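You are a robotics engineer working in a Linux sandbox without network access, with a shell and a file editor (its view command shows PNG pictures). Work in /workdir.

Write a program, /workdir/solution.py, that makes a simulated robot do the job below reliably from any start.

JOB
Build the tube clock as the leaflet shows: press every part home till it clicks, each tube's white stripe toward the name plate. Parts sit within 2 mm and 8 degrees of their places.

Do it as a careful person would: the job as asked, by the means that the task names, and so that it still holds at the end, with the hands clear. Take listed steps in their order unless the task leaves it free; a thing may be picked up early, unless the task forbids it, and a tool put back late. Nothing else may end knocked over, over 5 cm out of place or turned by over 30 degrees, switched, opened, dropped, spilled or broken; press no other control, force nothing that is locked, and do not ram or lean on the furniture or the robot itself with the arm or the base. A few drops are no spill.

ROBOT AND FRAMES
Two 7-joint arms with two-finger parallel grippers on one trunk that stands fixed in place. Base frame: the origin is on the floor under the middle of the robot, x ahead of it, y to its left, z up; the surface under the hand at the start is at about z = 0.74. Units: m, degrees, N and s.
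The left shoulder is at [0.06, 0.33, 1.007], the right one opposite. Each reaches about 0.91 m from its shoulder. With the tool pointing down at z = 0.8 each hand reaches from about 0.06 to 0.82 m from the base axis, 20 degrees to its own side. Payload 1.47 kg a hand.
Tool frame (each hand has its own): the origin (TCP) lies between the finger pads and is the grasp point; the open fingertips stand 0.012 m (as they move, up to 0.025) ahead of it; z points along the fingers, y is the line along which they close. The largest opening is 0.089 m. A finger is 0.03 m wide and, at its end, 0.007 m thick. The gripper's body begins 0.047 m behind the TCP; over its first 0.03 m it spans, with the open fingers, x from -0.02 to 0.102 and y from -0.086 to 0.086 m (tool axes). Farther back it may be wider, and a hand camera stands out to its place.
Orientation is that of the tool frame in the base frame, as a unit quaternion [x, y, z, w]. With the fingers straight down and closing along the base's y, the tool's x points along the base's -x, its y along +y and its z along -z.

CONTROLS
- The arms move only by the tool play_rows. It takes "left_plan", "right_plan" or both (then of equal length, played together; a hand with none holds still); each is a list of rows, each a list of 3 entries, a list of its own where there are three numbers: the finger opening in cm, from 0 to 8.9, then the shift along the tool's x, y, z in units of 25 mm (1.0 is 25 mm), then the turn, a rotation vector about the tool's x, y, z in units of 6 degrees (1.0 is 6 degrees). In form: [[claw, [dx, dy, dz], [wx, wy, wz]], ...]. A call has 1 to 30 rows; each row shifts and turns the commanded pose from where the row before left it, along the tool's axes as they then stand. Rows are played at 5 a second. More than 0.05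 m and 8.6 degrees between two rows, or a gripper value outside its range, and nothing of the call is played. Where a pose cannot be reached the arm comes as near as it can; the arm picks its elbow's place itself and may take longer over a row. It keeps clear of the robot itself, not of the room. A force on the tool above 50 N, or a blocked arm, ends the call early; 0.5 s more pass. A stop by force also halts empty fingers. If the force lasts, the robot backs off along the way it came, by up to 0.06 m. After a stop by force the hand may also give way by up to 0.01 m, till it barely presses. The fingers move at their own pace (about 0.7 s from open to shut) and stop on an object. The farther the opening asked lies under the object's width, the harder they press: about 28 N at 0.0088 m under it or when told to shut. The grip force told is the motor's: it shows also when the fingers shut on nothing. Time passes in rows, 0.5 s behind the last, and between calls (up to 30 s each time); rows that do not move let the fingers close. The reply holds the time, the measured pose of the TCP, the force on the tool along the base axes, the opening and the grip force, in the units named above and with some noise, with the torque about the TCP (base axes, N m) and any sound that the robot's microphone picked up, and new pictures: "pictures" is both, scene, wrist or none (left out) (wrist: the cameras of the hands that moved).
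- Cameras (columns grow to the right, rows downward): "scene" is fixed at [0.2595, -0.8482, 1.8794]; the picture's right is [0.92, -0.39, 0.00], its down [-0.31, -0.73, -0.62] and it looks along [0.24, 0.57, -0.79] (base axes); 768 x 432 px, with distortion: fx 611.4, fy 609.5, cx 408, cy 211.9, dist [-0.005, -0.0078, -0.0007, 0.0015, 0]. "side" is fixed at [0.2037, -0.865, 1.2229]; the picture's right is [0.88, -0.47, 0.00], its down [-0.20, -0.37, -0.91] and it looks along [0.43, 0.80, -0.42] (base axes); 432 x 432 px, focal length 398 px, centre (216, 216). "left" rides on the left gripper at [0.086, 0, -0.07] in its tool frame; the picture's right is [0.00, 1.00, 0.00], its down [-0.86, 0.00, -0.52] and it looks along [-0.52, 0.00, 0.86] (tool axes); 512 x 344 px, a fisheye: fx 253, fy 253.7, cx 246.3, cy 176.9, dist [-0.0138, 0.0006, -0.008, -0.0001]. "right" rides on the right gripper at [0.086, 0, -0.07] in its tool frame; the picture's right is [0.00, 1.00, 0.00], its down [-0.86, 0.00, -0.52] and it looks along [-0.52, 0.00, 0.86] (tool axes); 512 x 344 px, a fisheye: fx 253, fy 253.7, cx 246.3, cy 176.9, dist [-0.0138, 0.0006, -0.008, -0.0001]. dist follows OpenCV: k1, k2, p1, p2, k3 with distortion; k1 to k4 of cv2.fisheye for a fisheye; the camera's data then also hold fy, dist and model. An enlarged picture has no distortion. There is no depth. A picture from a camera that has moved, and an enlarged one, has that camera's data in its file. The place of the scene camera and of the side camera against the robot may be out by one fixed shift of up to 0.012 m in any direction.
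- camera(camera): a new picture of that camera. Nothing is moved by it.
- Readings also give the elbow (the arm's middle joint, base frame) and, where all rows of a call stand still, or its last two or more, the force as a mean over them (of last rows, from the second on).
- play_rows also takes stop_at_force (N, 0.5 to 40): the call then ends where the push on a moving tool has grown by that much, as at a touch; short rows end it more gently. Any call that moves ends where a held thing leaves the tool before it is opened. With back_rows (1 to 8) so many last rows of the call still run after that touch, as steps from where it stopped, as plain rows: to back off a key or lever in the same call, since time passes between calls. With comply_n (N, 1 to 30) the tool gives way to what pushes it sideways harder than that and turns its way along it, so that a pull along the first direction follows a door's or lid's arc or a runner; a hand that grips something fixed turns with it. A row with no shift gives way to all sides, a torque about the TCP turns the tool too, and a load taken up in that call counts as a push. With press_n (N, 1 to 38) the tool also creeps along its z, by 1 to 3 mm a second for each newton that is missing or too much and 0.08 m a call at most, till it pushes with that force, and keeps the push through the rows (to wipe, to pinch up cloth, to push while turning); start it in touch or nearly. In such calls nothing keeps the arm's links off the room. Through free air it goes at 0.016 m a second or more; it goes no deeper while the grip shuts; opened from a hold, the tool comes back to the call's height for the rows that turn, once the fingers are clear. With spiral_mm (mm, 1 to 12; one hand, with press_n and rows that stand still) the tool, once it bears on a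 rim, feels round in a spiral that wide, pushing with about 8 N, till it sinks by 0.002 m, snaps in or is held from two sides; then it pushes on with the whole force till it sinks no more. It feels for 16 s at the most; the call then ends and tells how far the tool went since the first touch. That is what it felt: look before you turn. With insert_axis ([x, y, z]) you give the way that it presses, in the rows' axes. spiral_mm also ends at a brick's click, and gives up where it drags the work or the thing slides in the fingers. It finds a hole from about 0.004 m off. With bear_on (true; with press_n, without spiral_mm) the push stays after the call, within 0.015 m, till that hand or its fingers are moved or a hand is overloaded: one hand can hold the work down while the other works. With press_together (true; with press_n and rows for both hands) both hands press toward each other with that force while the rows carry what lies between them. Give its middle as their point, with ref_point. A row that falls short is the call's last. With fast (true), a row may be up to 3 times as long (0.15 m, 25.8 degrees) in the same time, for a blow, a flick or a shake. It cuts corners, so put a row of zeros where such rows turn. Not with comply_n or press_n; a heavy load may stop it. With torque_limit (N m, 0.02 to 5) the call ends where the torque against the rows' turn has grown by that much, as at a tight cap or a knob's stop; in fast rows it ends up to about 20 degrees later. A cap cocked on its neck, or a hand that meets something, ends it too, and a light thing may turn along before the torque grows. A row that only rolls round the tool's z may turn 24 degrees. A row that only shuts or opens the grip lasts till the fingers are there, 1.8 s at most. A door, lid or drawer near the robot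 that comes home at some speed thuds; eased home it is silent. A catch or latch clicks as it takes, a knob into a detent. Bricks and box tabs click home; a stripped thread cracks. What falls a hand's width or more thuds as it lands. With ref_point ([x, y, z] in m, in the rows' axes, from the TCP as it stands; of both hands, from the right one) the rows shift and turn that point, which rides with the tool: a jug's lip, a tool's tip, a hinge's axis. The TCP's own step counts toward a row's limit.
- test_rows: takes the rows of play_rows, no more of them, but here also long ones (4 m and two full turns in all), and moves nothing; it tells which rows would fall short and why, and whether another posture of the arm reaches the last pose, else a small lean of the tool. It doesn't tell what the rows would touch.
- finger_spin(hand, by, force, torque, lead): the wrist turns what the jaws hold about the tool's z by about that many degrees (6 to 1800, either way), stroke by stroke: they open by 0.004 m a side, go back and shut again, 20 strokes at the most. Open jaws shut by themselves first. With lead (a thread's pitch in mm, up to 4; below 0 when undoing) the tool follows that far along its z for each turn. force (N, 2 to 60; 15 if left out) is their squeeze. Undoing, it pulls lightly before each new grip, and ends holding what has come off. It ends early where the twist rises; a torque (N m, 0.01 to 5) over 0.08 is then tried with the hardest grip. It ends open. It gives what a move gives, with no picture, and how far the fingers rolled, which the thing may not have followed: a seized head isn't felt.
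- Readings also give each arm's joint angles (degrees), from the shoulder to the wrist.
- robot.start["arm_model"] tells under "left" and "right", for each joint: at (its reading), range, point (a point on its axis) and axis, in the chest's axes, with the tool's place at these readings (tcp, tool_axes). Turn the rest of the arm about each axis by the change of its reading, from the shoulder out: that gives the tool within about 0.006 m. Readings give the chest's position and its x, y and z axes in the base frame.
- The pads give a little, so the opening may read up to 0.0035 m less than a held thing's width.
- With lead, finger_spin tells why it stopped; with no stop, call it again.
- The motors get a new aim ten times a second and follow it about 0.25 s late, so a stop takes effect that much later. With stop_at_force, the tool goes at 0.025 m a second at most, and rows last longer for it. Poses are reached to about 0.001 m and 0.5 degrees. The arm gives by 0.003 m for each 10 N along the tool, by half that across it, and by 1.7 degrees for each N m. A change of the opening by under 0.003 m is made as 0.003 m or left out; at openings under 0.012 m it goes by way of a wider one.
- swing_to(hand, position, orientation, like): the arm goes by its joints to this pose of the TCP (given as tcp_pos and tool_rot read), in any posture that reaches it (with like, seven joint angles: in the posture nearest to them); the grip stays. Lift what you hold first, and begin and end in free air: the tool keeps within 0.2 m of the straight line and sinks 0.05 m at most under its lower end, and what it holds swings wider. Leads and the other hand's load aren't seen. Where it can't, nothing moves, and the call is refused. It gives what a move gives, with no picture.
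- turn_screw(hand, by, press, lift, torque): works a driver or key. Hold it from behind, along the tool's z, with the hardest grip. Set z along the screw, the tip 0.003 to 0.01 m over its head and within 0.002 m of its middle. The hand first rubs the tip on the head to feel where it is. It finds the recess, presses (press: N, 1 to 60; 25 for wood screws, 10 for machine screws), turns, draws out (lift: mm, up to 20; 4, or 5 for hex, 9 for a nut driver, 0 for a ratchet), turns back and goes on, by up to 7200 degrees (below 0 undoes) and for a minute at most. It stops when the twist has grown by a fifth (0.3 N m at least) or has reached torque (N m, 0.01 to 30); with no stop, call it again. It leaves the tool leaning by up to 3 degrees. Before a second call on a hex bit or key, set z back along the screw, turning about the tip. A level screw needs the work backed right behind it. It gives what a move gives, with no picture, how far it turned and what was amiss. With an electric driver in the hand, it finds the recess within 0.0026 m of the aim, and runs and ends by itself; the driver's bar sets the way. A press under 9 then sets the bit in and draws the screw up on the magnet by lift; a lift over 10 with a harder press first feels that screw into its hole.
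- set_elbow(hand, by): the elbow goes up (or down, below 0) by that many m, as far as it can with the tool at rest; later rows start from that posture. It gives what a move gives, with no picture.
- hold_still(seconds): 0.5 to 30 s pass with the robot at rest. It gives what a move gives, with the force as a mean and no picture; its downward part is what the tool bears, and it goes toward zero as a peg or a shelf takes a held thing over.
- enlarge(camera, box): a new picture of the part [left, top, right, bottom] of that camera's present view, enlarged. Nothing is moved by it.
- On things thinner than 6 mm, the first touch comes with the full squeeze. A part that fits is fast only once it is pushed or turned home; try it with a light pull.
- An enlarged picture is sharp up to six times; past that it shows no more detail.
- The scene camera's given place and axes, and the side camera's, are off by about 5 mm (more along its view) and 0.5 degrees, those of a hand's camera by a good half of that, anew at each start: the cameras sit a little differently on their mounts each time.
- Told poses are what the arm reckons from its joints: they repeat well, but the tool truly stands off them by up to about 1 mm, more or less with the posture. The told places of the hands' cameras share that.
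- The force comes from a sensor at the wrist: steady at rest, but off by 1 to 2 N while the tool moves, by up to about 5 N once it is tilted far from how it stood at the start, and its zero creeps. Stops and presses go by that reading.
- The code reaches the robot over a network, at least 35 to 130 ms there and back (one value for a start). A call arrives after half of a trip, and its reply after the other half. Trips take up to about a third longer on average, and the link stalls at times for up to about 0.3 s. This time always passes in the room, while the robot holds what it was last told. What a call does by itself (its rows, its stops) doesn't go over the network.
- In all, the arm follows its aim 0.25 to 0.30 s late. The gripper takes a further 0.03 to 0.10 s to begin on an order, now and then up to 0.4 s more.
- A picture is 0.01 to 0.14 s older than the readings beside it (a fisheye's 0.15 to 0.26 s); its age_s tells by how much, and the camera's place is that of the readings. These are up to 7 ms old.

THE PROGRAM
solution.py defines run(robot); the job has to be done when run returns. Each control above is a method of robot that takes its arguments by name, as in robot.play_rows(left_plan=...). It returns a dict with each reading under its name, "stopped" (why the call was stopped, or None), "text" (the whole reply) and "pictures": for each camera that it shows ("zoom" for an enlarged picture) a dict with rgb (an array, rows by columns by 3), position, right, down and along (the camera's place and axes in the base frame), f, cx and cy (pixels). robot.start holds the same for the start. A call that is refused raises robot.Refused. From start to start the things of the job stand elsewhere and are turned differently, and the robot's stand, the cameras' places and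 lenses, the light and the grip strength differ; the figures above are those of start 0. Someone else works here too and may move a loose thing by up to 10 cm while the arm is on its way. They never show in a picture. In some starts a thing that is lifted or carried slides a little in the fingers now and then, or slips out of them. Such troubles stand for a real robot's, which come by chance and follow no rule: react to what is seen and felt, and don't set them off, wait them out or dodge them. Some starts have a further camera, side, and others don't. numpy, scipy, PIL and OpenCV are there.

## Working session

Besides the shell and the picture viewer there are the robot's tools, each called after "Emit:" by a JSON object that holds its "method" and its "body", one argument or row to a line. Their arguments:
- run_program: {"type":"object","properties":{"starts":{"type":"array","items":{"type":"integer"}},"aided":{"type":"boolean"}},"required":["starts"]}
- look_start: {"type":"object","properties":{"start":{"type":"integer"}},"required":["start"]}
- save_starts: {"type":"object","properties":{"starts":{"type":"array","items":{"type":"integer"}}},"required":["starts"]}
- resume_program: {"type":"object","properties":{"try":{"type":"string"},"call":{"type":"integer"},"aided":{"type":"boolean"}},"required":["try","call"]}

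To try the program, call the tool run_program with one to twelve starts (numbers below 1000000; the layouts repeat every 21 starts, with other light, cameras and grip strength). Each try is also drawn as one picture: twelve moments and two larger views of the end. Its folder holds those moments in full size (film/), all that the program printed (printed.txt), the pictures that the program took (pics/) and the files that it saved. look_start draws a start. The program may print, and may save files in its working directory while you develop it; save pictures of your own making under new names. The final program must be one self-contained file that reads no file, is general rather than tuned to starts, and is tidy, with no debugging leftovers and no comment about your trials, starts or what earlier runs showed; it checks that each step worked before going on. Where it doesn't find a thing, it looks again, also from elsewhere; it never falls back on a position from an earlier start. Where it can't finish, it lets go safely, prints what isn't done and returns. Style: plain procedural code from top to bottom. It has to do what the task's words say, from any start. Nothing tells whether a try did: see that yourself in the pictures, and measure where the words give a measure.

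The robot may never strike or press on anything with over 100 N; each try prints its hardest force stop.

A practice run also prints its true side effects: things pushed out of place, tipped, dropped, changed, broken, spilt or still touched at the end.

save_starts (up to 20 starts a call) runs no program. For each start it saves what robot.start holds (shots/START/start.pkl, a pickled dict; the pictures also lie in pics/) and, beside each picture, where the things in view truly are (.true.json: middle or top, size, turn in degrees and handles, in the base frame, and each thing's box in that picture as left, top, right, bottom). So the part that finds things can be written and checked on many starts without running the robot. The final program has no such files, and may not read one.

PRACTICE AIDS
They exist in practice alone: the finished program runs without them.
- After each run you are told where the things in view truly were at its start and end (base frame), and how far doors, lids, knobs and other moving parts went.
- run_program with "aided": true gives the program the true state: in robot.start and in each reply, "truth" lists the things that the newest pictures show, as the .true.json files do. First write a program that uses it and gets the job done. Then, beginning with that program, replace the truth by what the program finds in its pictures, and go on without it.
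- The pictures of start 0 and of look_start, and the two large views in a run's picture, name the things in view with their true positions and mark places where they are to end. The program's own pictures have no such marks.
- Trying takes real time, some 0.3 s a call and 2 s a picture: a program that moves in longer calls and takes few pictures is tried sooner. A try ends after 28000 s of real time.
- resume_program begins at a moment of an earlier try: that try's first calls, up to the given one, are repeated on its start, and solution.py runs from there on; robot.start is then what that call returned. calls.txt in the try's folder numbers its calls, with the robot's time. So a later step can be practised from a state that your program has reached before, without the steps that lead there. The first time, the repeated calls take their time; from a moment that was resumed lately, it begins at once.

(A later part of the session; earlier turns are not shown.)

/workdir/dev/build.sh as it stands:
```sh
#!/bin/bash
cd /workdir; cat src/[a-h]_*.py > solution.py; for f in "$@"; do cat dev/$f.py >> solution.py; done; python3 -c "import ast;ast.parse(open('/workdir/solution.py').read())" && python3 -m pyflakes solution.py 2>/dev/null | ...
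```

Emit:
{"method": "run_program", "body": {
  "starts": [20,80,81,82,84,85,86,87,88,89,90,91]
}}

```text
start 20: the program ran to its end; ended at 1051 s after 668 calls; force stops 0; side effects: none; picture: runs/033_start20/film.png
truly, at the start (base frame, m): clock plinth middle [0.449, -0.077, 0.76], turned -22.0 degrees; logic module middle [0.415, 0.065, 0.748], turned -161.0 degrees; timer module middle [0.607, 0.383, 0.748], turned -141.0 degrees; power module middle [0.772, 0.214, 0.75], turned -87.0 degrees; buzzer module middle [0.647, 0.04, 0.749], turned 105.0 degrees; smoked hood middle [0.515, -0.385, 0.753], turned 58.0 degrees; brass knob middle [0.635, -0.1, 0.748], turned -29.0 degrees; brass knob middle [0.554, -0.244, 0.748], turned 80.0 degrees; dot lamp middle [0.764, 0.379, 0.762], turned -93.0 degrees; dot lamp middle [0.732, -0.207, 0.762], turned -158.0 degrees; glow tube middle [0.595, 0.197, 0.771], turned 78.0 degrees; glow tube middle [0.487, 0.332, 0.771], turned 148.0 degrees; glow tube middle [0.589, 0.102, 0.771], turned 12.0 degrees; glow tube middle [0.665, -0.147, 0.771], turned -23.0 degrees; glow tube middle [0.742, -0.423, 0.771], turned 141.0 degrees; glow tube middle [0.729, -0.155, 0.771], turned 54.0 degrees
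truly, at the end (base frame, m): clock plinth middle [0.448, -0.078, 0.76], turned -22.0 degrees; logic module middle [0.408, -0.033, 0.772], turned -22.0 degrees; timer module middle [0.448, -0.05, 0.772], turned -22.0 degrees; power module middle [0.486, -0.065, 0.773], turned -22.0 degrees; buzzer module middle [0.519, -0.078, 0.772], turned -22.0 degrees; smoked hood middle [0.458, -0.053, 0.777], turned -22.0 degrees; brass knob middle [0.358, -0.013, 0.777], turned -28.0 degrees; brass knob middle [0.558, -0.094, 0.777], turned -159.0 degrees; dot lamp middle [0.398, -0.087, 0.786], turned 144.0 degrees; dot lamp middle [0.478, -0.119, 0.786], turned 142.0 degrees; glow tube middle [0.372, -0.076, 0.795], turned -21.0 degrees; glow tube middle [0.532, -0.14, 0.795], turned -22.0 degrees; glow tube middle [0.504, -0.129, 0.795], turned -22.0 degrees; glow tube middle [0.452, -0.108, 0.795], turned -22.0 degrees; glow tube middle [0.424, -0.097, 0.795], turned -22.0 degrees; glow tube middle [0.344, -0.065, 0.795], turned -24.0 degrees
Setback: the power slipped
Setback: the left arm was held up: it fell short
The clock is built.

start 80: the program ran to its end; ended at 957 s after 626 calls; force stops 0; side effects: none; picture: runs/033_start80/film.png
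truly, at the start (base frame, m): clock plinth middle [0.589, -0.08, 0.76], turned -90.0 degrees; logic module middle [0.435, 0.318, 0.748], turned 125.0 degrees; timer module middle [0.864, 0.172, 0.748], turned 39.0 degrees; power module middle [0.549, 0.16, 0.75], turned -176.0 degrees; buzzer module middle [0.517, 0.099, 0.749], turned 23.0 degrees; smoked hood middle [0.47, -0.411, 0.753], turned 13.0 degrees; brass knob middle [0.432, -0.179, 0.748], turned 14.0 degrees; brass knob middle [0.694, -0.206, 0.748], turned -146.0 degrees; dot lamp middle [0.763, 0.184, 0.762], turned -61.0 degrees; dot lamp middle [0.778, -0.008, 0.762], turned -178.0 degrees; glow tube middle [0.688, 0.056, 0.771], turned 12.0 degrees; glow tube middle [0.663, 0.325, 0.771], turned 12.0 degrees; glow tube middle [0.566, 0.358, 0.771], turned -136.0 degrees; glow tube middle [0.6, -0.402, 0.771], turned -120.0 degrees; glow tube middle [0.48, -0.106, 0.771], turned -8.0 degrees; glow tube middle [0.5, -0.196, 0.771], turned 107.0 degrees
truly, at the end (base frame, m): clock plinth middle [0.588, -0.08, 0.76], turned -90.0 degrees; logic module middle [0.614, -0.026, 0.772], turned -90.0 degrees; timer module middle [0.614, -0.071, 0.772], turned -90.0 degrees; power module middle [0.614, -0.11, 0.773], turned -90.0 degrees; buzzer module middle [0.614, -0.146, 0.772], turned -90.0 degrees; smoked hood middle [0.614, -0.08, 0.777], turned -90.0 degrees; brass knob middle [0.614, -0.188, 0.777], turned 80.0 degrees; brass knob middle [0.614, 0.028, 0.777], turned -77.0 degrees; dot lamp middle [0.561, -0.037, 0.786], turned 164.0 degrees; dot lamp middle [0.561, -0.123, 0.786], turned -35.0 degrees; glow tube middle [0.561, -0.065, 0.795], turned -90.0 degrees; glow tube middle [0.561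, -0.095, 0.795], turned -89.0 degrees; glow tube middle [0.561, -0.151, 0.795], turned -90.0 degrees; glow tube middle [0.561, -0.009, 0.795], turned -91.0 degrees; glow tube middle [0.561, 0.021, 0.795], turned -89.0 degrees; glow tube middle [0.561, -0.181, 0.795], turned -90.0 degrees
The clock is built.

start 81: the program ran to its end; ended at 1087 s after 665 calls; force stops 0; side effects: none; picture: runs/033_start81/film.png
truly, at the start (base frame, m): clock plinth middle [0.513, -0.033, 0.76], turned 74.0 degrees; logic module middle [0.547, 0.351, 0.748], turned 15.0 degrees; timer module middle [0.585, 0.177, 0.748], turned 133.0 degrees; power module middle [0.663, -0.062, 0.75], turned 101.0 degrees; buzzer module middle [0.539, 0.215, 0.749], turned 91.0 degrees; smoked hood middle [0.496, -0.419, 0.753], turned 84.0 degrees; brass knob middle [0.729, 0.315, 0.748], turned -5.0 degrees; brass knob middle [0.62, -0.221, 0.748], turned 153.0 degrees; dot lamp middle [0.767, 0.157, 0.762], turned -63.0 degrees; dot lamp middle [0.67, -0.414, 0.764], turned 14.0 degrees; glow tube middle [0.633, 0.397, 0.771], turned -107.0 degrees; glow tube middle [0.43, 0.202, 0.771], turned 1.0 degrees; glow tube middle [0.639, 0.033, 0.771], turned 69.0 degrees; glow tube middle [0.751, -0.328, 0.771], turned 175.0 degrees; glow tube middle [0.703, 0.023, 0.771], turned 24.0 degrees; glow tube middle [0.716, -0.173, 0.771], turned -40.0 degrees
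truly, at the end (base frame, m): clock plinth middle [0.511, -0.034, 0.76], turned 75.0 degrees; logic module middle [0.471, -0.079, 0.772], turned 74.0 degrees; timer module middle [0.483, -0.036, 0.772], turned 74.0 degrees; power module middle [0.494, 0.002, 0.773], turned 74.0 degrees; buzzer module middle [0.503, 0.037, 0.772], turned 75.0 degrees; smoked hood middle [0.486, -0.027, 0.777], turned 75.0 degrees; brass knob middle [0.514, 0.077, 0.777], turned 59.0 degrees; brass knob middle [0.457, -0.131, 0.777], turned -15.0 degrees; dot lamp middle [0.548, 0.001, 0.786], turned -100.0 degrees; dot lamp middle [0.525, -0.082, 0.786], turned -174.0 degrees; glow tube middle [0.518, -0.109, 0.795], turned 74.0 degrees; glow tube middle [0.564, 0.057, 0.795], turned 74.0 degrees; glow tube middle [0.51, -0.138, 0.795], turned 74.0 degrees; glow tube middle [0.556, 0.028, 0.795], turned 76.0 degrees; glow tube middle [0.533, -0.055, 0.795], turned 74.0 degrees; glow tube middle [0.541, -0.026, 0.795], turned 76.0 degrees
The clock is built.

start 82: the program ran to its end; ended at 1223 s after 774 calls; force stops 0; side effects: none; picture: runs/033_start82/film.png
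truly, at the start (base frame, m): clock plinth middle [0.562, -0.102, 0.76], turned 85.0 degrees; logic module middle [0.769, 0.232, 0.748], turned -67.0 degrees; timer module middle [0.447, 0.231, 0.748], turned -155.0 degrees; power module middle [0.444, 0.09, 0.75], turned -110.0 degrees; buzzer module middle [0.603, 0.209, 0.749], turned -129.0 degrees; smoked hood middle [0.743, -0.224, 0.753], turned -86.0 degrees; brass knob middle [0.424, -0.229, 0.748], turned 145.0 degrees; brass knob middle [0.788, -0.345, 0.748], turned 128.0 degrees; dot lamp middle [0.743, 0.055, 0.762], turned 101.0 degrees; dot lamp middle [0.512, -0.321, 0.762], turned -40.0 degrees; glow tube middle [0.606, 0.259, 0.771], turned -120.0 degrees; glow tube middle [0.662, -0.147, 0.771], turned 75.0 degrees; glow tube middle [0.705, 0.033, 0.771], turned 127.0 degrees; glow tube middle [0.493, -0.484, 0.771], turned -100.0 degrees; glow tube middle [0.493, -0.272, 0.771], turned -112.0 degrees; glow tube middle [0.901, -0.343, 0.771], turned 30.0 degrees
truly, at the end (base frame, m): clock plinth middle [0.561, -0.102, 0.76], turned 85.0 degrees; logic module middle [0.531, -0.154, 0.772], turned 85.0 degrees; timer module middle [0.534, -0.11, 0.772], turned 85.0 degrees; power module middle [0.537, -0.07, 0.773], turned 85.0 degrees; buzzer module middle [0.54, -0.034, 0.772], turned 85.0 degrees; smoked hood middle [0.535, -0.1, 0.777], turned 85.0 degrees; brass knob middle [0.526, -0.208, 0.777], turned -163.0 degrees; brass knob middle [0.544, 0.008, 0.777], turned 116.0 degrees; dot lamp middle [0.584, -0.147, 0.786], turned 56.0 degrees; dot lamp middle [0.591, -0.062, 0.786], turned 53.0 degrees; glow tube middle [0.587, -0.119, 0.795], turned 85.0 degrees; glow tube middle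 [0.582, -0.175, 0.795], turned 86.0 degrees; glow tube middle [0.58, -0.205, 0.795], turned 85.0 degrees; glow tube middle [0.594, -0.034, 0.795], turned 86.0 degrees; glow tube middle [0.589, -0.089, 0.795], turned 85.0 degrees; glow tube middle [0.596, -0.004, 0.795], turned 85.0 degrees
Setback: the fingers did not get the knob
The clock is built.

start 84: the program ran to its end; ended at 974 s after 611 calls; force stops 0; side effects: none; picture: runs/033_start84/film.png
truly, at the start (base frame, m): clock plinth middle [0.509, -0.105, 0.76], turned 171.0 degrees; logic module middle [0.586, 0.33, 0.748], turned 147.0 degrees; timer module middle [0.495, 0.333, 0.748], turned -121.0 degrees; power module middle [0.576, 0.217, 0.75], turned 42.0 degrees; buzzer module middle [0.646, 0.057, 0.749], turned -125.0 degrees; smoked hood middle [0.537, -0.404, 0.753], turned 123.0 degrees; brass knob middle [0.805, 0.216, 0.748], turned 93.0 degrees; brass knob middle [0.577, 0.026, 0.748], turned -66.0 degrees; dot lamp middle [0.751, 0.018, 0.762], turned 46.0 degrees; dot lamp middle [0.695, -0.495, 0.762], turned 112.0 degrees; glow tube middle [0.747, 0.193, 0.771], turned 167.0 degrees; glow tube middle [0.6, 0.157, 0.771], turned 21.0 degrees; glow tube middle [0.724, -0.157, 0.771], turned 3.0 degrees; glow tube middle [0.777, -0.327, 0.771], turned -5.0 degrees; glow tube middle [0.748, -0.27, 0.771], turned -137.0 degrees; glow tube middle [0.602, -0.228, 0.771], turned 122.0 degrees
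truly, at the end (base frame, m): clock plinth middle [0.508, -0.105, 0.76], turned 171.0 degrees; logic module middle [0.558, -0.139, 0.772], turned 171.0 degrees; timer module middle [0.514, -0.132, 0.772], turned 171.0 degrees; power module middle [0.475, -0.126, 0.773], turned 171.0 degrees; buzzer module middle [0.439, -0.121, 0.772], turned 172.0 degrees; smoked hood middle [0.504, -0.13, 0.777], turned -9.0 degrees; brass knob middle [0.398, -0.114, 0.777], turned -72.0 degrees; brass knob middle [0.611, -0.147, 0.777], turned 68.0 degrees; dot lamp middle [0.47, -0.072, 0.786], turned 139.0 degrees; dot lamp middle [0.555, -0.085, 0.786], turned -79.0 degrees; glow tube middle [0.612, -0.093, 0.795], turned 171.0 degrees; glow tube middle [0.442, -0.067, 0.795], turned 171.0 degrees; glow tube middle [0.583, -0.089, 0.795], turned 171.0 degrees; glow tube middle [0.412, -0.063, 0.795], turned 169.0 degrees; glow tube middle [0.498, -0.076, 0.795], turned 171.0 degrees; glow tube middle [0.527, -0.08, 0.795], turned 171.0 degrees
The clock is built.

start 85: the program ran to its end; ended at 1072 s after 700 calls; force stops 0; side effects: none; picture: runs/033_start85/film.png
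truly, at the start (base frame, m): clock plinth middle [0.589, 0.07, 0.76], turned -90.0 degrees; logic module middle [0.433, 0.082, 0.748], turned -71.0 degrees; timer module middle [0.733, 0.32, 0.748], turned 169.0 degrees; power module middle [0.457, 0.366, 0.75], turned -165.0 degrees; buzzer module middle [0.714, 0.003, 0.749], turned -158.0 degrees; smoked hood middle [0.441, -0.257, 0.753], turned 139.0 degrees; brass knob middle [0.556, -0.101, 0.748], turned 19.0 degrees; brass knob middle [0.693, 0.152, 0.748], turned -120.0 degrees; dot lamp middle [0.59, 0.362, 0.762], turned -50.0 degrees; dot lamp middle [0.715, 0.046, 0.762], turned -144.0 degrees; glow tube middle [0.519, 0.54, 0.771], turned -16.0 degrees; glow tube middle [0.595, 0.458, 0.771], turned -106.0 degrees; glow tube middle [0.513, 0.607, 0.771], turned 57.0 degrees; glow tube middle [0.69, -0.07, 0.771], turned 138.0 degrees; glow tube middle [0.577, -0.255, 0.771], turned 72.0 degrees; glow tube middle [0.456, 0.007, 0.771], turned 159.0 degrees
truly, at the end (base frame, m): clock plinth middle [0.588, 0.07, 0.76], turned -90.0 degrees; logic module middle [0.614, 0.124, 0.772], turned -90.0 degrees; timer module middle [0.614, 0.08, 0.772], turned -90.0 degrees; power module middle [0.614, 0.04, 0.773], turned -91.0 degrees; buzzer module middle [0.614, 0.004, 0.772], turned -89.0 degrees; smoked hood middle [0.614, 0.07, 0.777], turned -90.0 degrees; brass knob middle [0.615, -0.038, 0.777], turned 26.0 degrees; brass knob middle [0.614, 0.178, 0.777], turned 147.0 degrees; dot lamp middle [0.561, 0.113, 0.786], turned -148.0 degrees; dot lamp middle [0.561, 0.027, 0.786], turned 81.0 degrees; glow tube middle [0.561, -0.001, 0.795], turned -90.0 degrees; glow tube middle [0.561, 0.085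, 0.795], turned -90.0 degrees; glow tube middle [0.562, -0.031, 0.795], turned -92.0 degrees; glow tube middle [0.561, 0.141, 0.795], turned -90.0 degrees; glow tube middle [0.561, 0.055, 0.795], turned -88.0 degrees; glow tube middle [0.561, 0.171, 0.795], turned -91.0 degrees
Setback: the fingers did not get the hood
The clock is built.

start 86: the program ran to its end; ended at 1274 s after 792 calls; force stops 0; side effects: none; picture: runs/033_start86/film.png
truly, at the start (base frame, m): clock plinth middle [0.589, 0.02, 0.76], turned -90.0 degrees; logic module middle [0.74, 0.01, 0.748], turned -53.0 degrees; timer module middle [0.698, 0.17, 0.748], turned -158.0 degrees; power module middle [0.791, 0.119, 0.75], turned -92.0 degrees; buzzer module middle [0.748, 0.231, 0.749], turned -156.0 degrees; smoked hood middle [0.485, -0.424, 0.753], turned -164.0 degrees; brass knob middle [0.617, 0.222, 0.748], turned 59.0 degrees; brass knob middle [0.747, 0.159, 0.748], turned 86.0 degrees; dot lamp middle [0.453, 0.217, 0.762], turned -75.0 degrees; dot lamp middle [0.698, -0.081, 0.762], turned 13.0 degrees; glow tube middle [0.635, 0.43, 0.771], turned 142.0 degrees; glow tube middle [0.715, 0.097, 0.771], turned -167.0 degrees; glow tube middle [0.473, -0.015, 0.771], turned -140.0 degrees; glow tube middle [0.76, -0.263, 0.771], turned -102.0 degrees; glow tube middle [0.741, -0.142, 0.771], turned -52.0 degrees; glow tube middle [0.579, -0.18, 0.771], turned 101.0 degrees
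truly, at the end (base frame, m): clock plinth middle [0.588, 0.02, 0.76], turned -90.0 degrees; logic module middle [0.614, 0.074, 0.772], turned -90.0 degrees; timer module middle [0.614, 0.03, 0.772], turned -90.0 degrees; power module middle [0.614, -0.01, 0.773], turned -90.0 degrees; buzzer module middle [0.614, -0.046, 0.772], turned -90.0 degrees; smoked hood middle [0.614, 0.02, 0.777], turned 90.0 degrees; brass knob middle [0.614, 0.128, 0.777], turned 133.0 degrees; brass knob middle [0.614, -0.088, 0.777], turned -21.0 degrees; dot lamp middle [0.561, 0.063, 0.786], turned -157.0 degrees; dot lamp middle [0.561, -0.023, 0.786], turned 113.0 degrees; glow tube middle [0.561, 0.121, 0.795], turned -90.0 degrees; glow tube middle [0.561, 0.035, 0.795], turned -90.0 degrees; glow tube middle [0.561, -0.051, 0.795], turned -90.0 degrees; glow tube middle [0.561, -0.081, 0.795], turned -90.0 degrees; glow tube middle [0.561, 0.005, 0.795], turned -90.0 degrees; glow tube middle [0.561, 0.091, 0.795], turned -90.0 degrees
Setback: the logic has slid too far in the fingers to be pressed
Setback: the hood slipped
The clock is built.

start 87: the program ran to its end; ended at 937 s after 591 calls; force stops 0; side effects: none; picture: runs/033_start87/film.png
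truly, at the start (base frame, m): clock plinth middle [0.464, 0.061, 0.76], turned -125.0 degrees; logic module middle [0.623, 0.422, 0.748], turned 106.0 degrees; timer module middle [0.474, 0.383, 0.748], turned 118.0 degrees; power module middle [0.443, 0.269, 0.75], turned -169.0 degrees; buzzer module middle [0.488, 0.329, 0.749], turned -84.0 degrees; smoked hood middle [0.505, -0.244, 0.753], turned 151.0 degrees; brass knob middle [0.801, 0.314, 0.748], turned -5.0 degrees; brass knob middle [0.663, -0.11, 0.748], turned 58.0 degrees; dot lamp middle [0.722, -0.016, 0.762], turned 143.0 degrees; dot lamp middle [0.6, -0.338, 0.762], turned -160.0 degrees; glow tube middle [0.673, 0.144, 0.771], turned -161.0 degrees; glow tube middle [0.735, 0.295, 0.771], turned -27.0 degrees; glow tube middle [0.59, 0.287, 0.771], turned -48.0 degrees; glow tube middle [0.65, 0.03, 0.771], turned 125.0 degrees; glow tube middle [0.656, -0.025, 0.771], turned 108.0 degrees; glow tube middle [0.77, -0.254, 0.771], turned 24.0 degrees
truly, at the end (base frame, m): clock plinth middle [0.463, 0.061, 0.76], turned -125.0 degrees; logic module middle [0.515, 0.09, 0.772], turned -125.0 degrees; timer module middle [0.49, 0.054, 0.772], turned -125.0 degrees; power module middle [0.467, 0.021, 0.773], turned -125.0 degrees; buzzer module middle [0.446, -0.008, 0.772], turned -125.0 degrees; smoked hood middle [0.484, 0.046, 0.777], turned 55.0 degrees; brass knob middle [0.421, -0.042, 0.777], turned -154.0 degrees; brass knob middle [0.546, 0.134, 0.777], turned 77.0 degrees; dot lamp middle [0.416, 0.041, 0.786], turned -125.0 degrees; dot lamp middle [0.465, 0.112, 0.786], turned -109.0 degrees; glow tube middle [0.4, 0.018, 0.795], turned -125.0 degrees; glow tube middle [0.499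, 0.159, 0.795], turned -125.0 degrees; glow tube middle [0.382, -0.006, 0.795], turned -124.0 degrees; glow tube middle [0.482, 0.134, 0.795], turned -126.0 degrees; glow tube middle [0.449, 0.089, 0.795], turned -125.0 degrees; glow tube middle [0.432, 0.064, 0.795], turned -125.0 degrees
The clock is built.

start 88: the program ran to its end; ended at 1112 s after 699 calls; force stops 0; side effects: none; picture: runs/033_start88/film.png
truly, at the start (base frame, m): clock plinth middle [0.586, -0.039, 0.76], turned -88.0 degrees; logic module middle [0.792, 0.238, 0.748], turned -89.0 degrees; timer module middle [0.579, 0.181, 0.748], turned -141.0 degrees; power module middle [0.688, -0.025, 0.75], turned 130.0 degrees; buzzer module middle [0.438, 0.154, 0.749], turned -39.0 degrees; smoked hood middle [0.555, -0.412, 0.753], turned -97.0 degrees; brass knob middle [0.716, -0.146, 0.748], turned -140.0 degrees; brass knob middle [0.443, 0.045, 0.748], turned -39.0 degrees; dot lamp middle [0.716, 0.054, 0.762], turned -85.0 degrees; dot lamp middle [0.674, -0.092, 0.762], turned 72.0 degrees; glow tube middle [0.506, 0.309, 0.771], turned 10.0 degrees; glow tube middle [0.454, 0.343, 0.771], turned 65.0 degrees; glow tube middle [0.615, 0.25, 0.771], turned -151.0 degrees; glow tube middle [0.739, 0.012, 0.771], turned 32.0 degrees; glow tube middle [0.516, -0.213, 0.771], turned -110.0 degrees; glow tube middle [0.447, -0.101, 0.771], turned 106.0 degrees
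truly, at the end (base frame, m): clock plinth middle [0.585, -0.039, 0.76], turned -88.0 degrees; logic module middle [0.609, 0.016, 0.772], turned -87.0 degrees; timer module middle [0.611, -0.028, 0.772], turned -87.0 degrees; power module middle [0.613, -0.068, 0.773], turned -88.0 degrees; buzzer module middle [0.614, -0.104, 0.772], turned -87.0 degrees; smoked hood middle [0.611, -0.038, 0.777], turned 92.0 degrees; brass knob middle [0.616, -0.146, 0.777], turned -179.0 degrees; brass knob middle [0.607, 0.069, 0.777], turned 91.0 degrees; dot lamp middle [0.557, 0.002, 0.786], turned -121.0 degrees; dot lamp middle [0.56, -0.084, 0.786], turned -103.0 degrees; glow tube middle [0.558, -0.026, 0.795], turned -88.0 degrees; glow tube middle [0.556, 0.03, 0.795], turned -88.0 degrees; glow tube middle [0.562, -0.141, 0.795], turned -88.0 degrees; glow tube middle [0.554, 0.06, 0.795], turned -89.0 degrees; glow tube middle [0.561, -0.111, 0.795], turned -88.0 degrees; glow tube middle [0.559, -0.056, 0.795], turned -87.0 degrees
The clock is built.

start 89: the program ran to its end; ended at 1171 s after 733 calls; force stops 0; side effects: none; picture: runs/033_start89/film.png
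truly, at the start (base frame, m): clock plinth middle [0.496, 0.044, 0.76], turned -170.0 degrees; logic module middle [0.547, 0.269, 0.748], turned -43.0 degrees; timer module middle [0.531, 0.355, 0.748], turned 49.0 degrees; power module middle [0.593, 0.198, 0.75], turned -80.0 degrees; buzzer module middle [0.768, 0.322, 0.749], turned 102.0 degrees; smoked hood middle [0.483, -0.315, 0.753], turned -120.0 degrees; brass knob middle [0.764, 0.188, 0.748], turned -55.0 degrees; brass knob middle [0.666, 0.162, 0.748], turned -160.0 degrees; dot lamp middle [0.668, 0.062, 0.762], turned -58.0 degrees; dot lamp middle [0.796, -0.338, 0.762], turned 123.0 degrees; glow tube middle [0.723, 0.068, 0.771], turned 124.0 degrees; glow tube middle [0.425, 0.222, 0.771], turned -137.0 degrees; glow tube middle [0.764, 0.271, 0.771], turned 21.0 degrees; glow tube middle [0.392, -0.126, 0.771], turned 142.0 degrees; glow tube middle [0.737, -0.175, 0.771], turned -168.0 degrees; glow tube middle [0.625, -0.121, 0.771], turned -111.0 degrees
truly, at the end (base frame, m): clock plinth middle [0.496, 0.044, 0.76], turned -170.0 degrees; logic module middle [0.553, 0.027, 0.772], turned -170.0 degrees; timer module middle [0.51, 0.02, 0.772], turned -170.0 degrees; power module middle [0.471, 0.013, 0.773], turned -169.0 degrees; buzzer module middle [0.435, 0.007, 0.772], turned -170.0 degrees; smoked hood middle [0.5, 0.018, 0.777], turned 10.0 degrees; brass knob middle [0.394, -0.001, 0.777], turned 165.0 degrees; brass knob middle [0.607, 0.037, 0.777], turned 137.0 degrees; dot lamp middle [0.534, 0.078, 0.786], turned 170.0 degrees; dot lamp middle [0.449, 0.063, 0.786], turned -176.0 degrees; glow tube middle [0.591, 0.088, 0.795], turned -170.0 degrees; glow tube middle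 [0.506, 0.073, 0.795], turned -171.0 degrees; glow tube middle [0.421, 0.058, 0.795], turned -170.0 degrees; glow tube middle [0.561, 0.082, 0.795], turned -170.0 degrees; glow tube middle [0.476, 0.068, 0.795], turned -169.0 degrees; glow tube middle [0.392, 0.053, 0.795], turned -170.0 degrees
Setback: the fingers did not get the timer
The clock is built.

start 90: the program ran to its end; ended at 1112 s after 673 calls; force stops 0; side effects: none; picture: runs/033_start90/film.png
truly, at the start (base frame, m): clock plinth middle [0.547, 0.084, 0.76], turned -81.0 degrees; logic module middle [0.714, 0.057, 0.748], turned 57.0 degrees; timer module middle [0.41, 0.168, 0.748], turned -139.0 degrees; power module middle [0.632, 0.551, 0.75], turned 4.0 degrees; buzzer module middle [0.519, 0.315, 0.749], turned -142.0 degrees; smoked hood middle [0.517, -0.201, 0.753], turned -152.0 degrees; brass knob middle [0.708, -0.005, 0.748], turned 97.0 degrees; brass knob middle [0.807, -0.226, 0.748], turned -85.0 degrees; dot lamp middle [0.41, 0.285, 0.762], turned -70.0 degrees; dot lamp middle [0.679, 0.137, 0.762], turned -170.0 degrees; glow tube middle [0.805, 0.329, 0.771], turned -59.0 degrees; glow tube middle [0.629, 0.481, 0.771], turned 1.0 degrees; glow tube middle [0.756, 0.225, 0.771], turned 104.0 degrees; glow tube middle [0.485, -0.095, 0.771], turned -92.0 degrees; glow tube middle [0.763, -0.199, 0.771], turned 44.0 degrees; glow tube middle [0.682, -0.074, 0.771], turned 76.0 degrees
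truly, at the end (base frame, m): clock plinth middle [0.545, 0.084, 0.76], turned -81.0 degrees; logic module middle [0.562, 0.142, 0.772], turned -81.0 degrees; timer module middle [0.57, 0.098, 0.772], turned -80.0 degrees; power module middle [0.576, 0.058, 0.773], turned -81.0 degrees; buzzer module middle [0.582, 0.023, 0.772], turned -81.0 degrees; smoked hood middle [0.571, 0.088, 0.777], turned 99.0 degrees; brass knob middle [0.554, 0.195, 0.777], turned -96.0 degrees; brass knob middle [0.589, -0.018, 0.777], turned -143.0 degrees; dot lamp middle [0.512, 0.122, 0.786], turned -146.0 degrees; dot lamp middle [0.526, 0.037, 0.786], turned 159.0 degrees; glow tube middle [0.503, 0.179, 0.795], turned -85.0 degrees; glow tube middle [0.507, 0.15, 0.795], turned -81.0 degrees; glow tube middle [0.516, 0.094, 0.795], turned -81.0 degrees; glow tube middle [0.535, -0.02, 0.795], turned -81.0 degrees; glow tube middle [0.521, 0.065, 0.795], turned -81.0 degrees; glow tube middle [0.53, 0.01, 0.795], turned -81.0 degrees
The clock is built.

start 91: the program ran to its end; ended at 1129 s after 733 calls; force stops 0; side effects: none; picture: runs/033_start91/film.png
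truly, at the start (base frame, m): clock plinth middle [0.46, -0.014, 0.76], turned 15.0 degrees; logic module middle [0.462, 0.22, 0.748], turned 63.0 degrees; timer module middle [0.783, 0.263, 0.748], turned -90.0 degrees; power module middle [0.43, -0.14, 0.75], turned 141.0 degrees; buzzer module middle [0.607, 0.33, 0.749], turned 46.0 degrees; smoked hood middle [0.708, -0.528, 0.753], turned -16.0 degrees; brass knob middle [0.791, 0.124, 0.748], turned 94.0 degrees; brass knob middle [0.762, 0.043, 0.748], turned 110.0 degrees; dot lamp middle [0.47, 0.287, 0.762], turned -165.0 degrees; dot lamp middle [0.675, -0.215, 0.762], turned 52.0 degrees; glow tube middle [0.525, 0.164, 0.771], turned -65.0 degrees; glow tube middle [0.691, -0.018, 0.771], turned 61.0 degrees; glow tube middle [0.779, 0.347, 0.771], turned 65.0 degrees; glow tube middle [0.475, -0.236, 0.771], turned 94.0 degrees; glow tube middle [0.597, -0.166, 0.771], turned 32.0 degrees; glow tube middle [0.554, -0.413, 0.771], turned 13.0 degrees
truly, at the end (base frame, m): clock plinth middle [0.459, -0.015, 0.76], turned 15.0 degrees; logic module middle [0.4, -0.003, 0.772], turned 15.0 degrees; timer module middle [0.443, 0.008, 0.772], turned 15.0 degrees; power module middle [0.482, 0.018, 0.773], turned 15.0 degrees; buzzer module middle [0.516, 0.027, 0.772], turned 15.0 degrees; smoked hood middle [0.453, 0.011, 0.777], turned -165.0 degrees; brass knob middle [0.557, 0.038, 0.777], turned 93.0 degrees; brass knob middle [0.348, -0.017, 0.777], turned -169.0 degrees; dot lamp middle [0.508, -0.03, 0.786], turned -111.0 degrees; dot lamp middle [0.425, -0.052, 0.786], turned 59.0 degrees; glow tube middle [0.535, -0.023, 0.795], turned 14.0 degrees; glow tube middle [0.452, -0.045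, 0.795], turned 15.0 degrees; glow tube middle [0.481, -0.037, 0.795], turned 16.0 degrees; glow tube middle [0.564, -0.015, 0.795], turned 15.0 degrees; glow tube middle [0.368, -0.066, 0.795], turned 15.0 degrees; glow tube middle [0.397, -0.059, 0.795], turned 15.0 degrees
Setback: the fingers did not get the knob
The clock is built.
```

View /workdir/runs/033_start20/film.png

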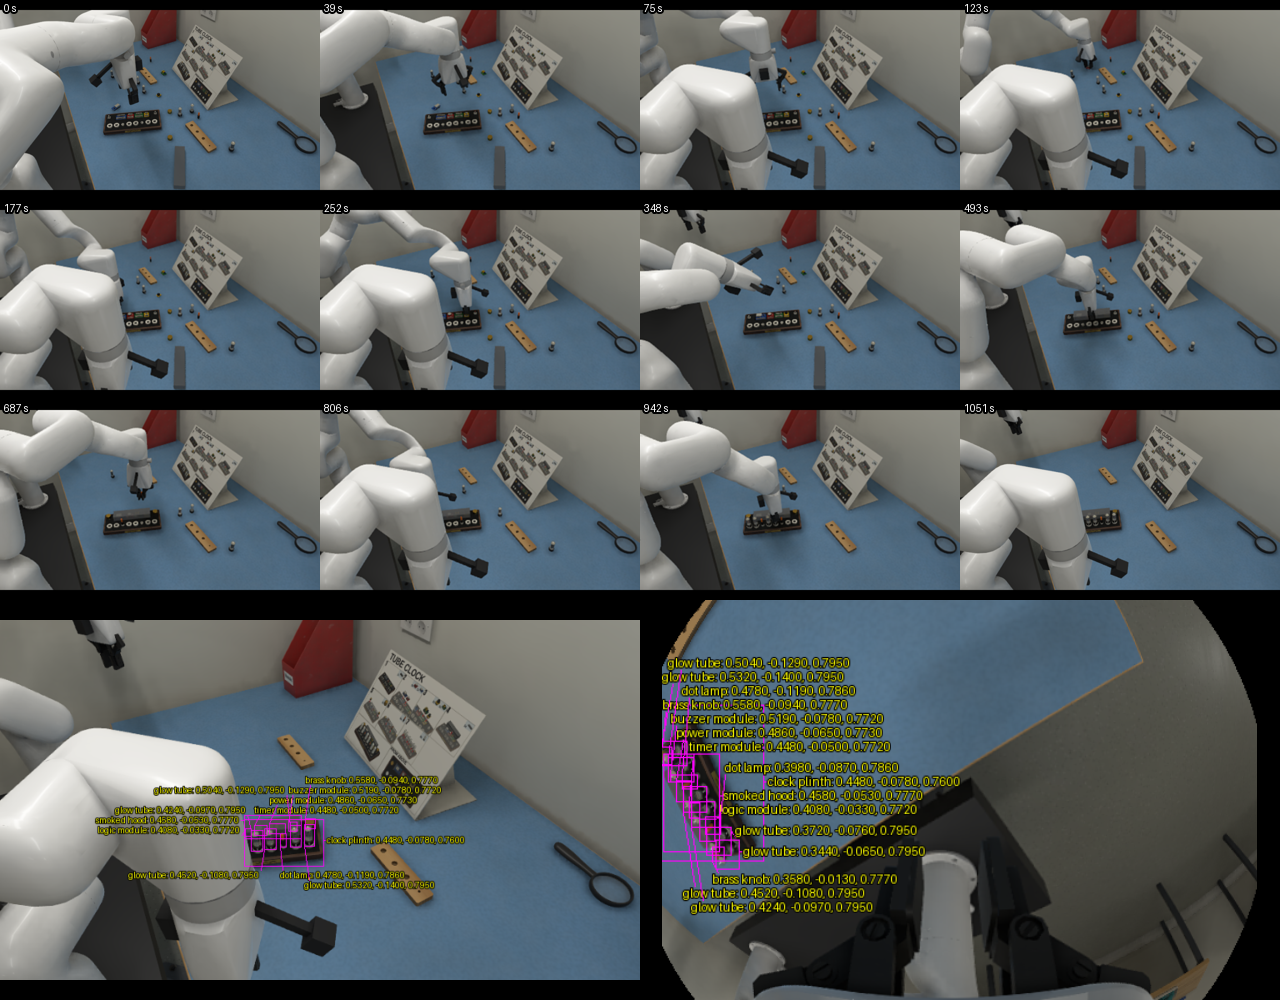

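```bash
cd /workdir; ls runs/033_start20 runs/033_start20/film; sed -n 60,200p runs/033_start20/calls.txt | cut -c1-170
```

```text
runs/033_start20:
calls.txt
film
film.png
pics
printed.txt
solution.py

runs/033_start20/film:
00_0s.png
01_39s.png
02_75s.png
03_123s.png
04_177s.png
05_252s.png
06_348s.png
07_493s.png
08_687s.png
09_806s.png
10_942s.png
11_1051s.png
60 106.4 s swing_to
61 107.6 s play_rows
62 108.7 s hold_still
63 108.8 s enlarge
64 111.1 s play_rows
65 114.8 s swing_to
66 116.0 s play_rows
67 117.4 s play_rows
68 118.5 s hold_still
69 118.5 s enlarge
70 119.6 s play_rows
71 120.7 s play_rows
72 122.9 s play_rows
73 124.2 s play_rows
74 125.3 s hold_still
75 125.4 s enlarge
76 127.2 s play_rows
77 133.9 s play_rows
78 136.1 s play_rows
79 137.2 s hold_still
80 137.3 s enlarge
81 138.4 s play_rows
82 139.4 s play_rows
83 140.5 s hold_still
84 140.5 s enlarge
85 142.1 s play_rows
86 143.6 s play_rows
87 145.4 s play_rows
88 147.2 s play_rows
89 150.2 s play_rows
90 152.4 s play_rows
91 153.7 s play_rows
92 155.3 s play_rows
93 156.3 s play_rows
94 157.6 s swing_to
95 158.8 s play_rows
96 160.0 s play_rows
97 161.1 s hold_still
98 161.1 s enlarge
99 163.2 s play_rows
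100 166.5 s swing_to
101 167.9 s play_rows
102 169.3 s play_rows
103 170.3 s hold_still
104 170.4 s enlarge
105 171.5 s play_rows
106 172.5 s play_rows
107 174.8 s play_rows
108 176.0 s play_rows
109 177.0 s hold_still
110 177.1 s enlarge
111 178.8 s play_rows
112 184.8 s play_rows
113 185.9 s hold_still
114 186.0 s enlarge
115 187.2 s play_rows
116 188.3 s play_rows
117 189.3 s hold_still
118 189.4 s enlarge
119 191.1 s play_rows
120 192.5 s play_rows
121 194.3 s play_rows
122 196.2 s play_rows
123 199.2 s play_rows
124 201.4 s play_rows
125 202.6 s play_rows
126 204.2 s play_rows
127 205.3 s play_rows
128 207.0 s swing_to
129 209.0 s play_rows
130 211.2 s play_rows
131 212.3 s hold_still
132 212.3 s enlarge
133 215.3 s play_rows
134 219.5 s swing_to
135 220.9 s play_rows
136 222.1 s play_rows
137 223.2 s hold_still
138 223.2 s enlarge
139 224.4 s play_rows
140 225.4 s play_rows
141 227.6 s play_rows
142 228.8 s play_rows
143 229.9 s hold_still
144 230.0 s enlarge
145 231.8 s play_rows
146 238.1 s play_rows
147 239.1 s hold_still
148 239.2 s enlarge
149 240.3 s play_rows
150 241.3 s play_rows
151 242.4 s hold_still
152 242.4 s enlarge
153 244.2 s play_rows
154 245.6 s play_rows
155 247.4 s play_rows
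156 249.2 s play_rows
157 252.2 s play_rows
158 255.2 s play_rows
159 257.4 s play_rows
160 258.9 s play_rows
161 259.9 s play_rows
162 261.1 s play_rows
163 262.1 s hold_still
164 262.2 s enlarge
165 263.3 s play_rows
166 264.3 s play_rows
167 265.4 s hold_still
168 265.4 s enlarge
169 267.0 s play_rows
170 268.4 s play_rows
171 270.3 s play_rows
172 272.1 s play_rows
173 275.1 s play_rows
174 277.3 s play_rows
175 278.5 s play_rows
176 280.1 s play_rows
177 281.2 s play_rows
178 283.8 s swing_to
179 285.1 s play_rows
180 286.5 s play_rows
181 287.6 s hold_still
182 287.6 s enlarge
183 291.1 s play_rows
184 296.7 s swing_to
185 298.7 s play_rows
186 300.8 s play_rows
187 301.8 s hold_still
188 301.9 s enlarge
189 303.2 s play_rows
190 304.3 s play_rows
191 306.5 s play_rows
192 307.9 s play_rows
193 309.0 s hold_still
194 309.0 s enlarge
195 310.5 s play_rows
196 311.7 s play_rows
197 313.1 s play_rows
198 314.7 s play_rows
199 316.0 s play_rows
200 318.4 s swing_to
```

```bash
cd /workdir; cp solution.py dev/solution_033.py; cp -r src dev/src_033; dev/build.sh log judge; cat dev/sum2.sh; cat dev/dl.sh; df -h /workdir | tail -1; du -sh runs
```

```text
1663 solution.py
#!/bin/bash
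# troubles only: setbacks, failed pushes, judge's complaints
for d in /workdir/runs/$1_start*; do echo "## ${d##*/} $(tail -1 $d/calls.txt | cut -d' ' -f2) $(grep -h JUDGE $d/log.txt | grep -o 'BAD-[a-z]*([^)]*)\|[a-z]*?' | tr '\n' ' ')"; grep -h "!!!!!\|SKIP\|PUSH" $d/log.txt | grep -v snap | sed 's/(\([-0-9.]*,[-0-9.]*\))//g; s/  */ /g' | cut -c1-${2:-170}; done
#!/bin/bash
# drop log: from each DROP to the next PUSH
for d in /workdir/runs/$1; do echo "## ${d##*/}"; awk '/DROP/{on=1} on&&/DROP|ident|PLAN|TRUE|!!!|SKIP|SWUNG|PUSH/{print} /PUSH.*snap|SKIP/{on=0}' $d/log.txt | grep -v "on purpose" | sed -E 's/grasp \[.*\]//; s/([0-9]{3})\.[0-9]*( |\])/\1\2/g; s/ +/ /g; s/Setback//; s/^ ?[0-9.]+ //; s/PUSH.*snap.*/CLICK/; s/\([-0-9.]*,[-0-9.]*\)//g; s/yaw /y/; s/tilt /t/; s/ident /i/; s/PLAN [a-z]* /P /; s/ [0-9.]+s$//; s/TRUE after set_down/TRUE/; s/slant /s/' | tr '\n' ';' | sed 's/;DROP/\nDROP/g'; echo; done
/dev/vda        252G   20G   62G  24% /
18G	runs
```

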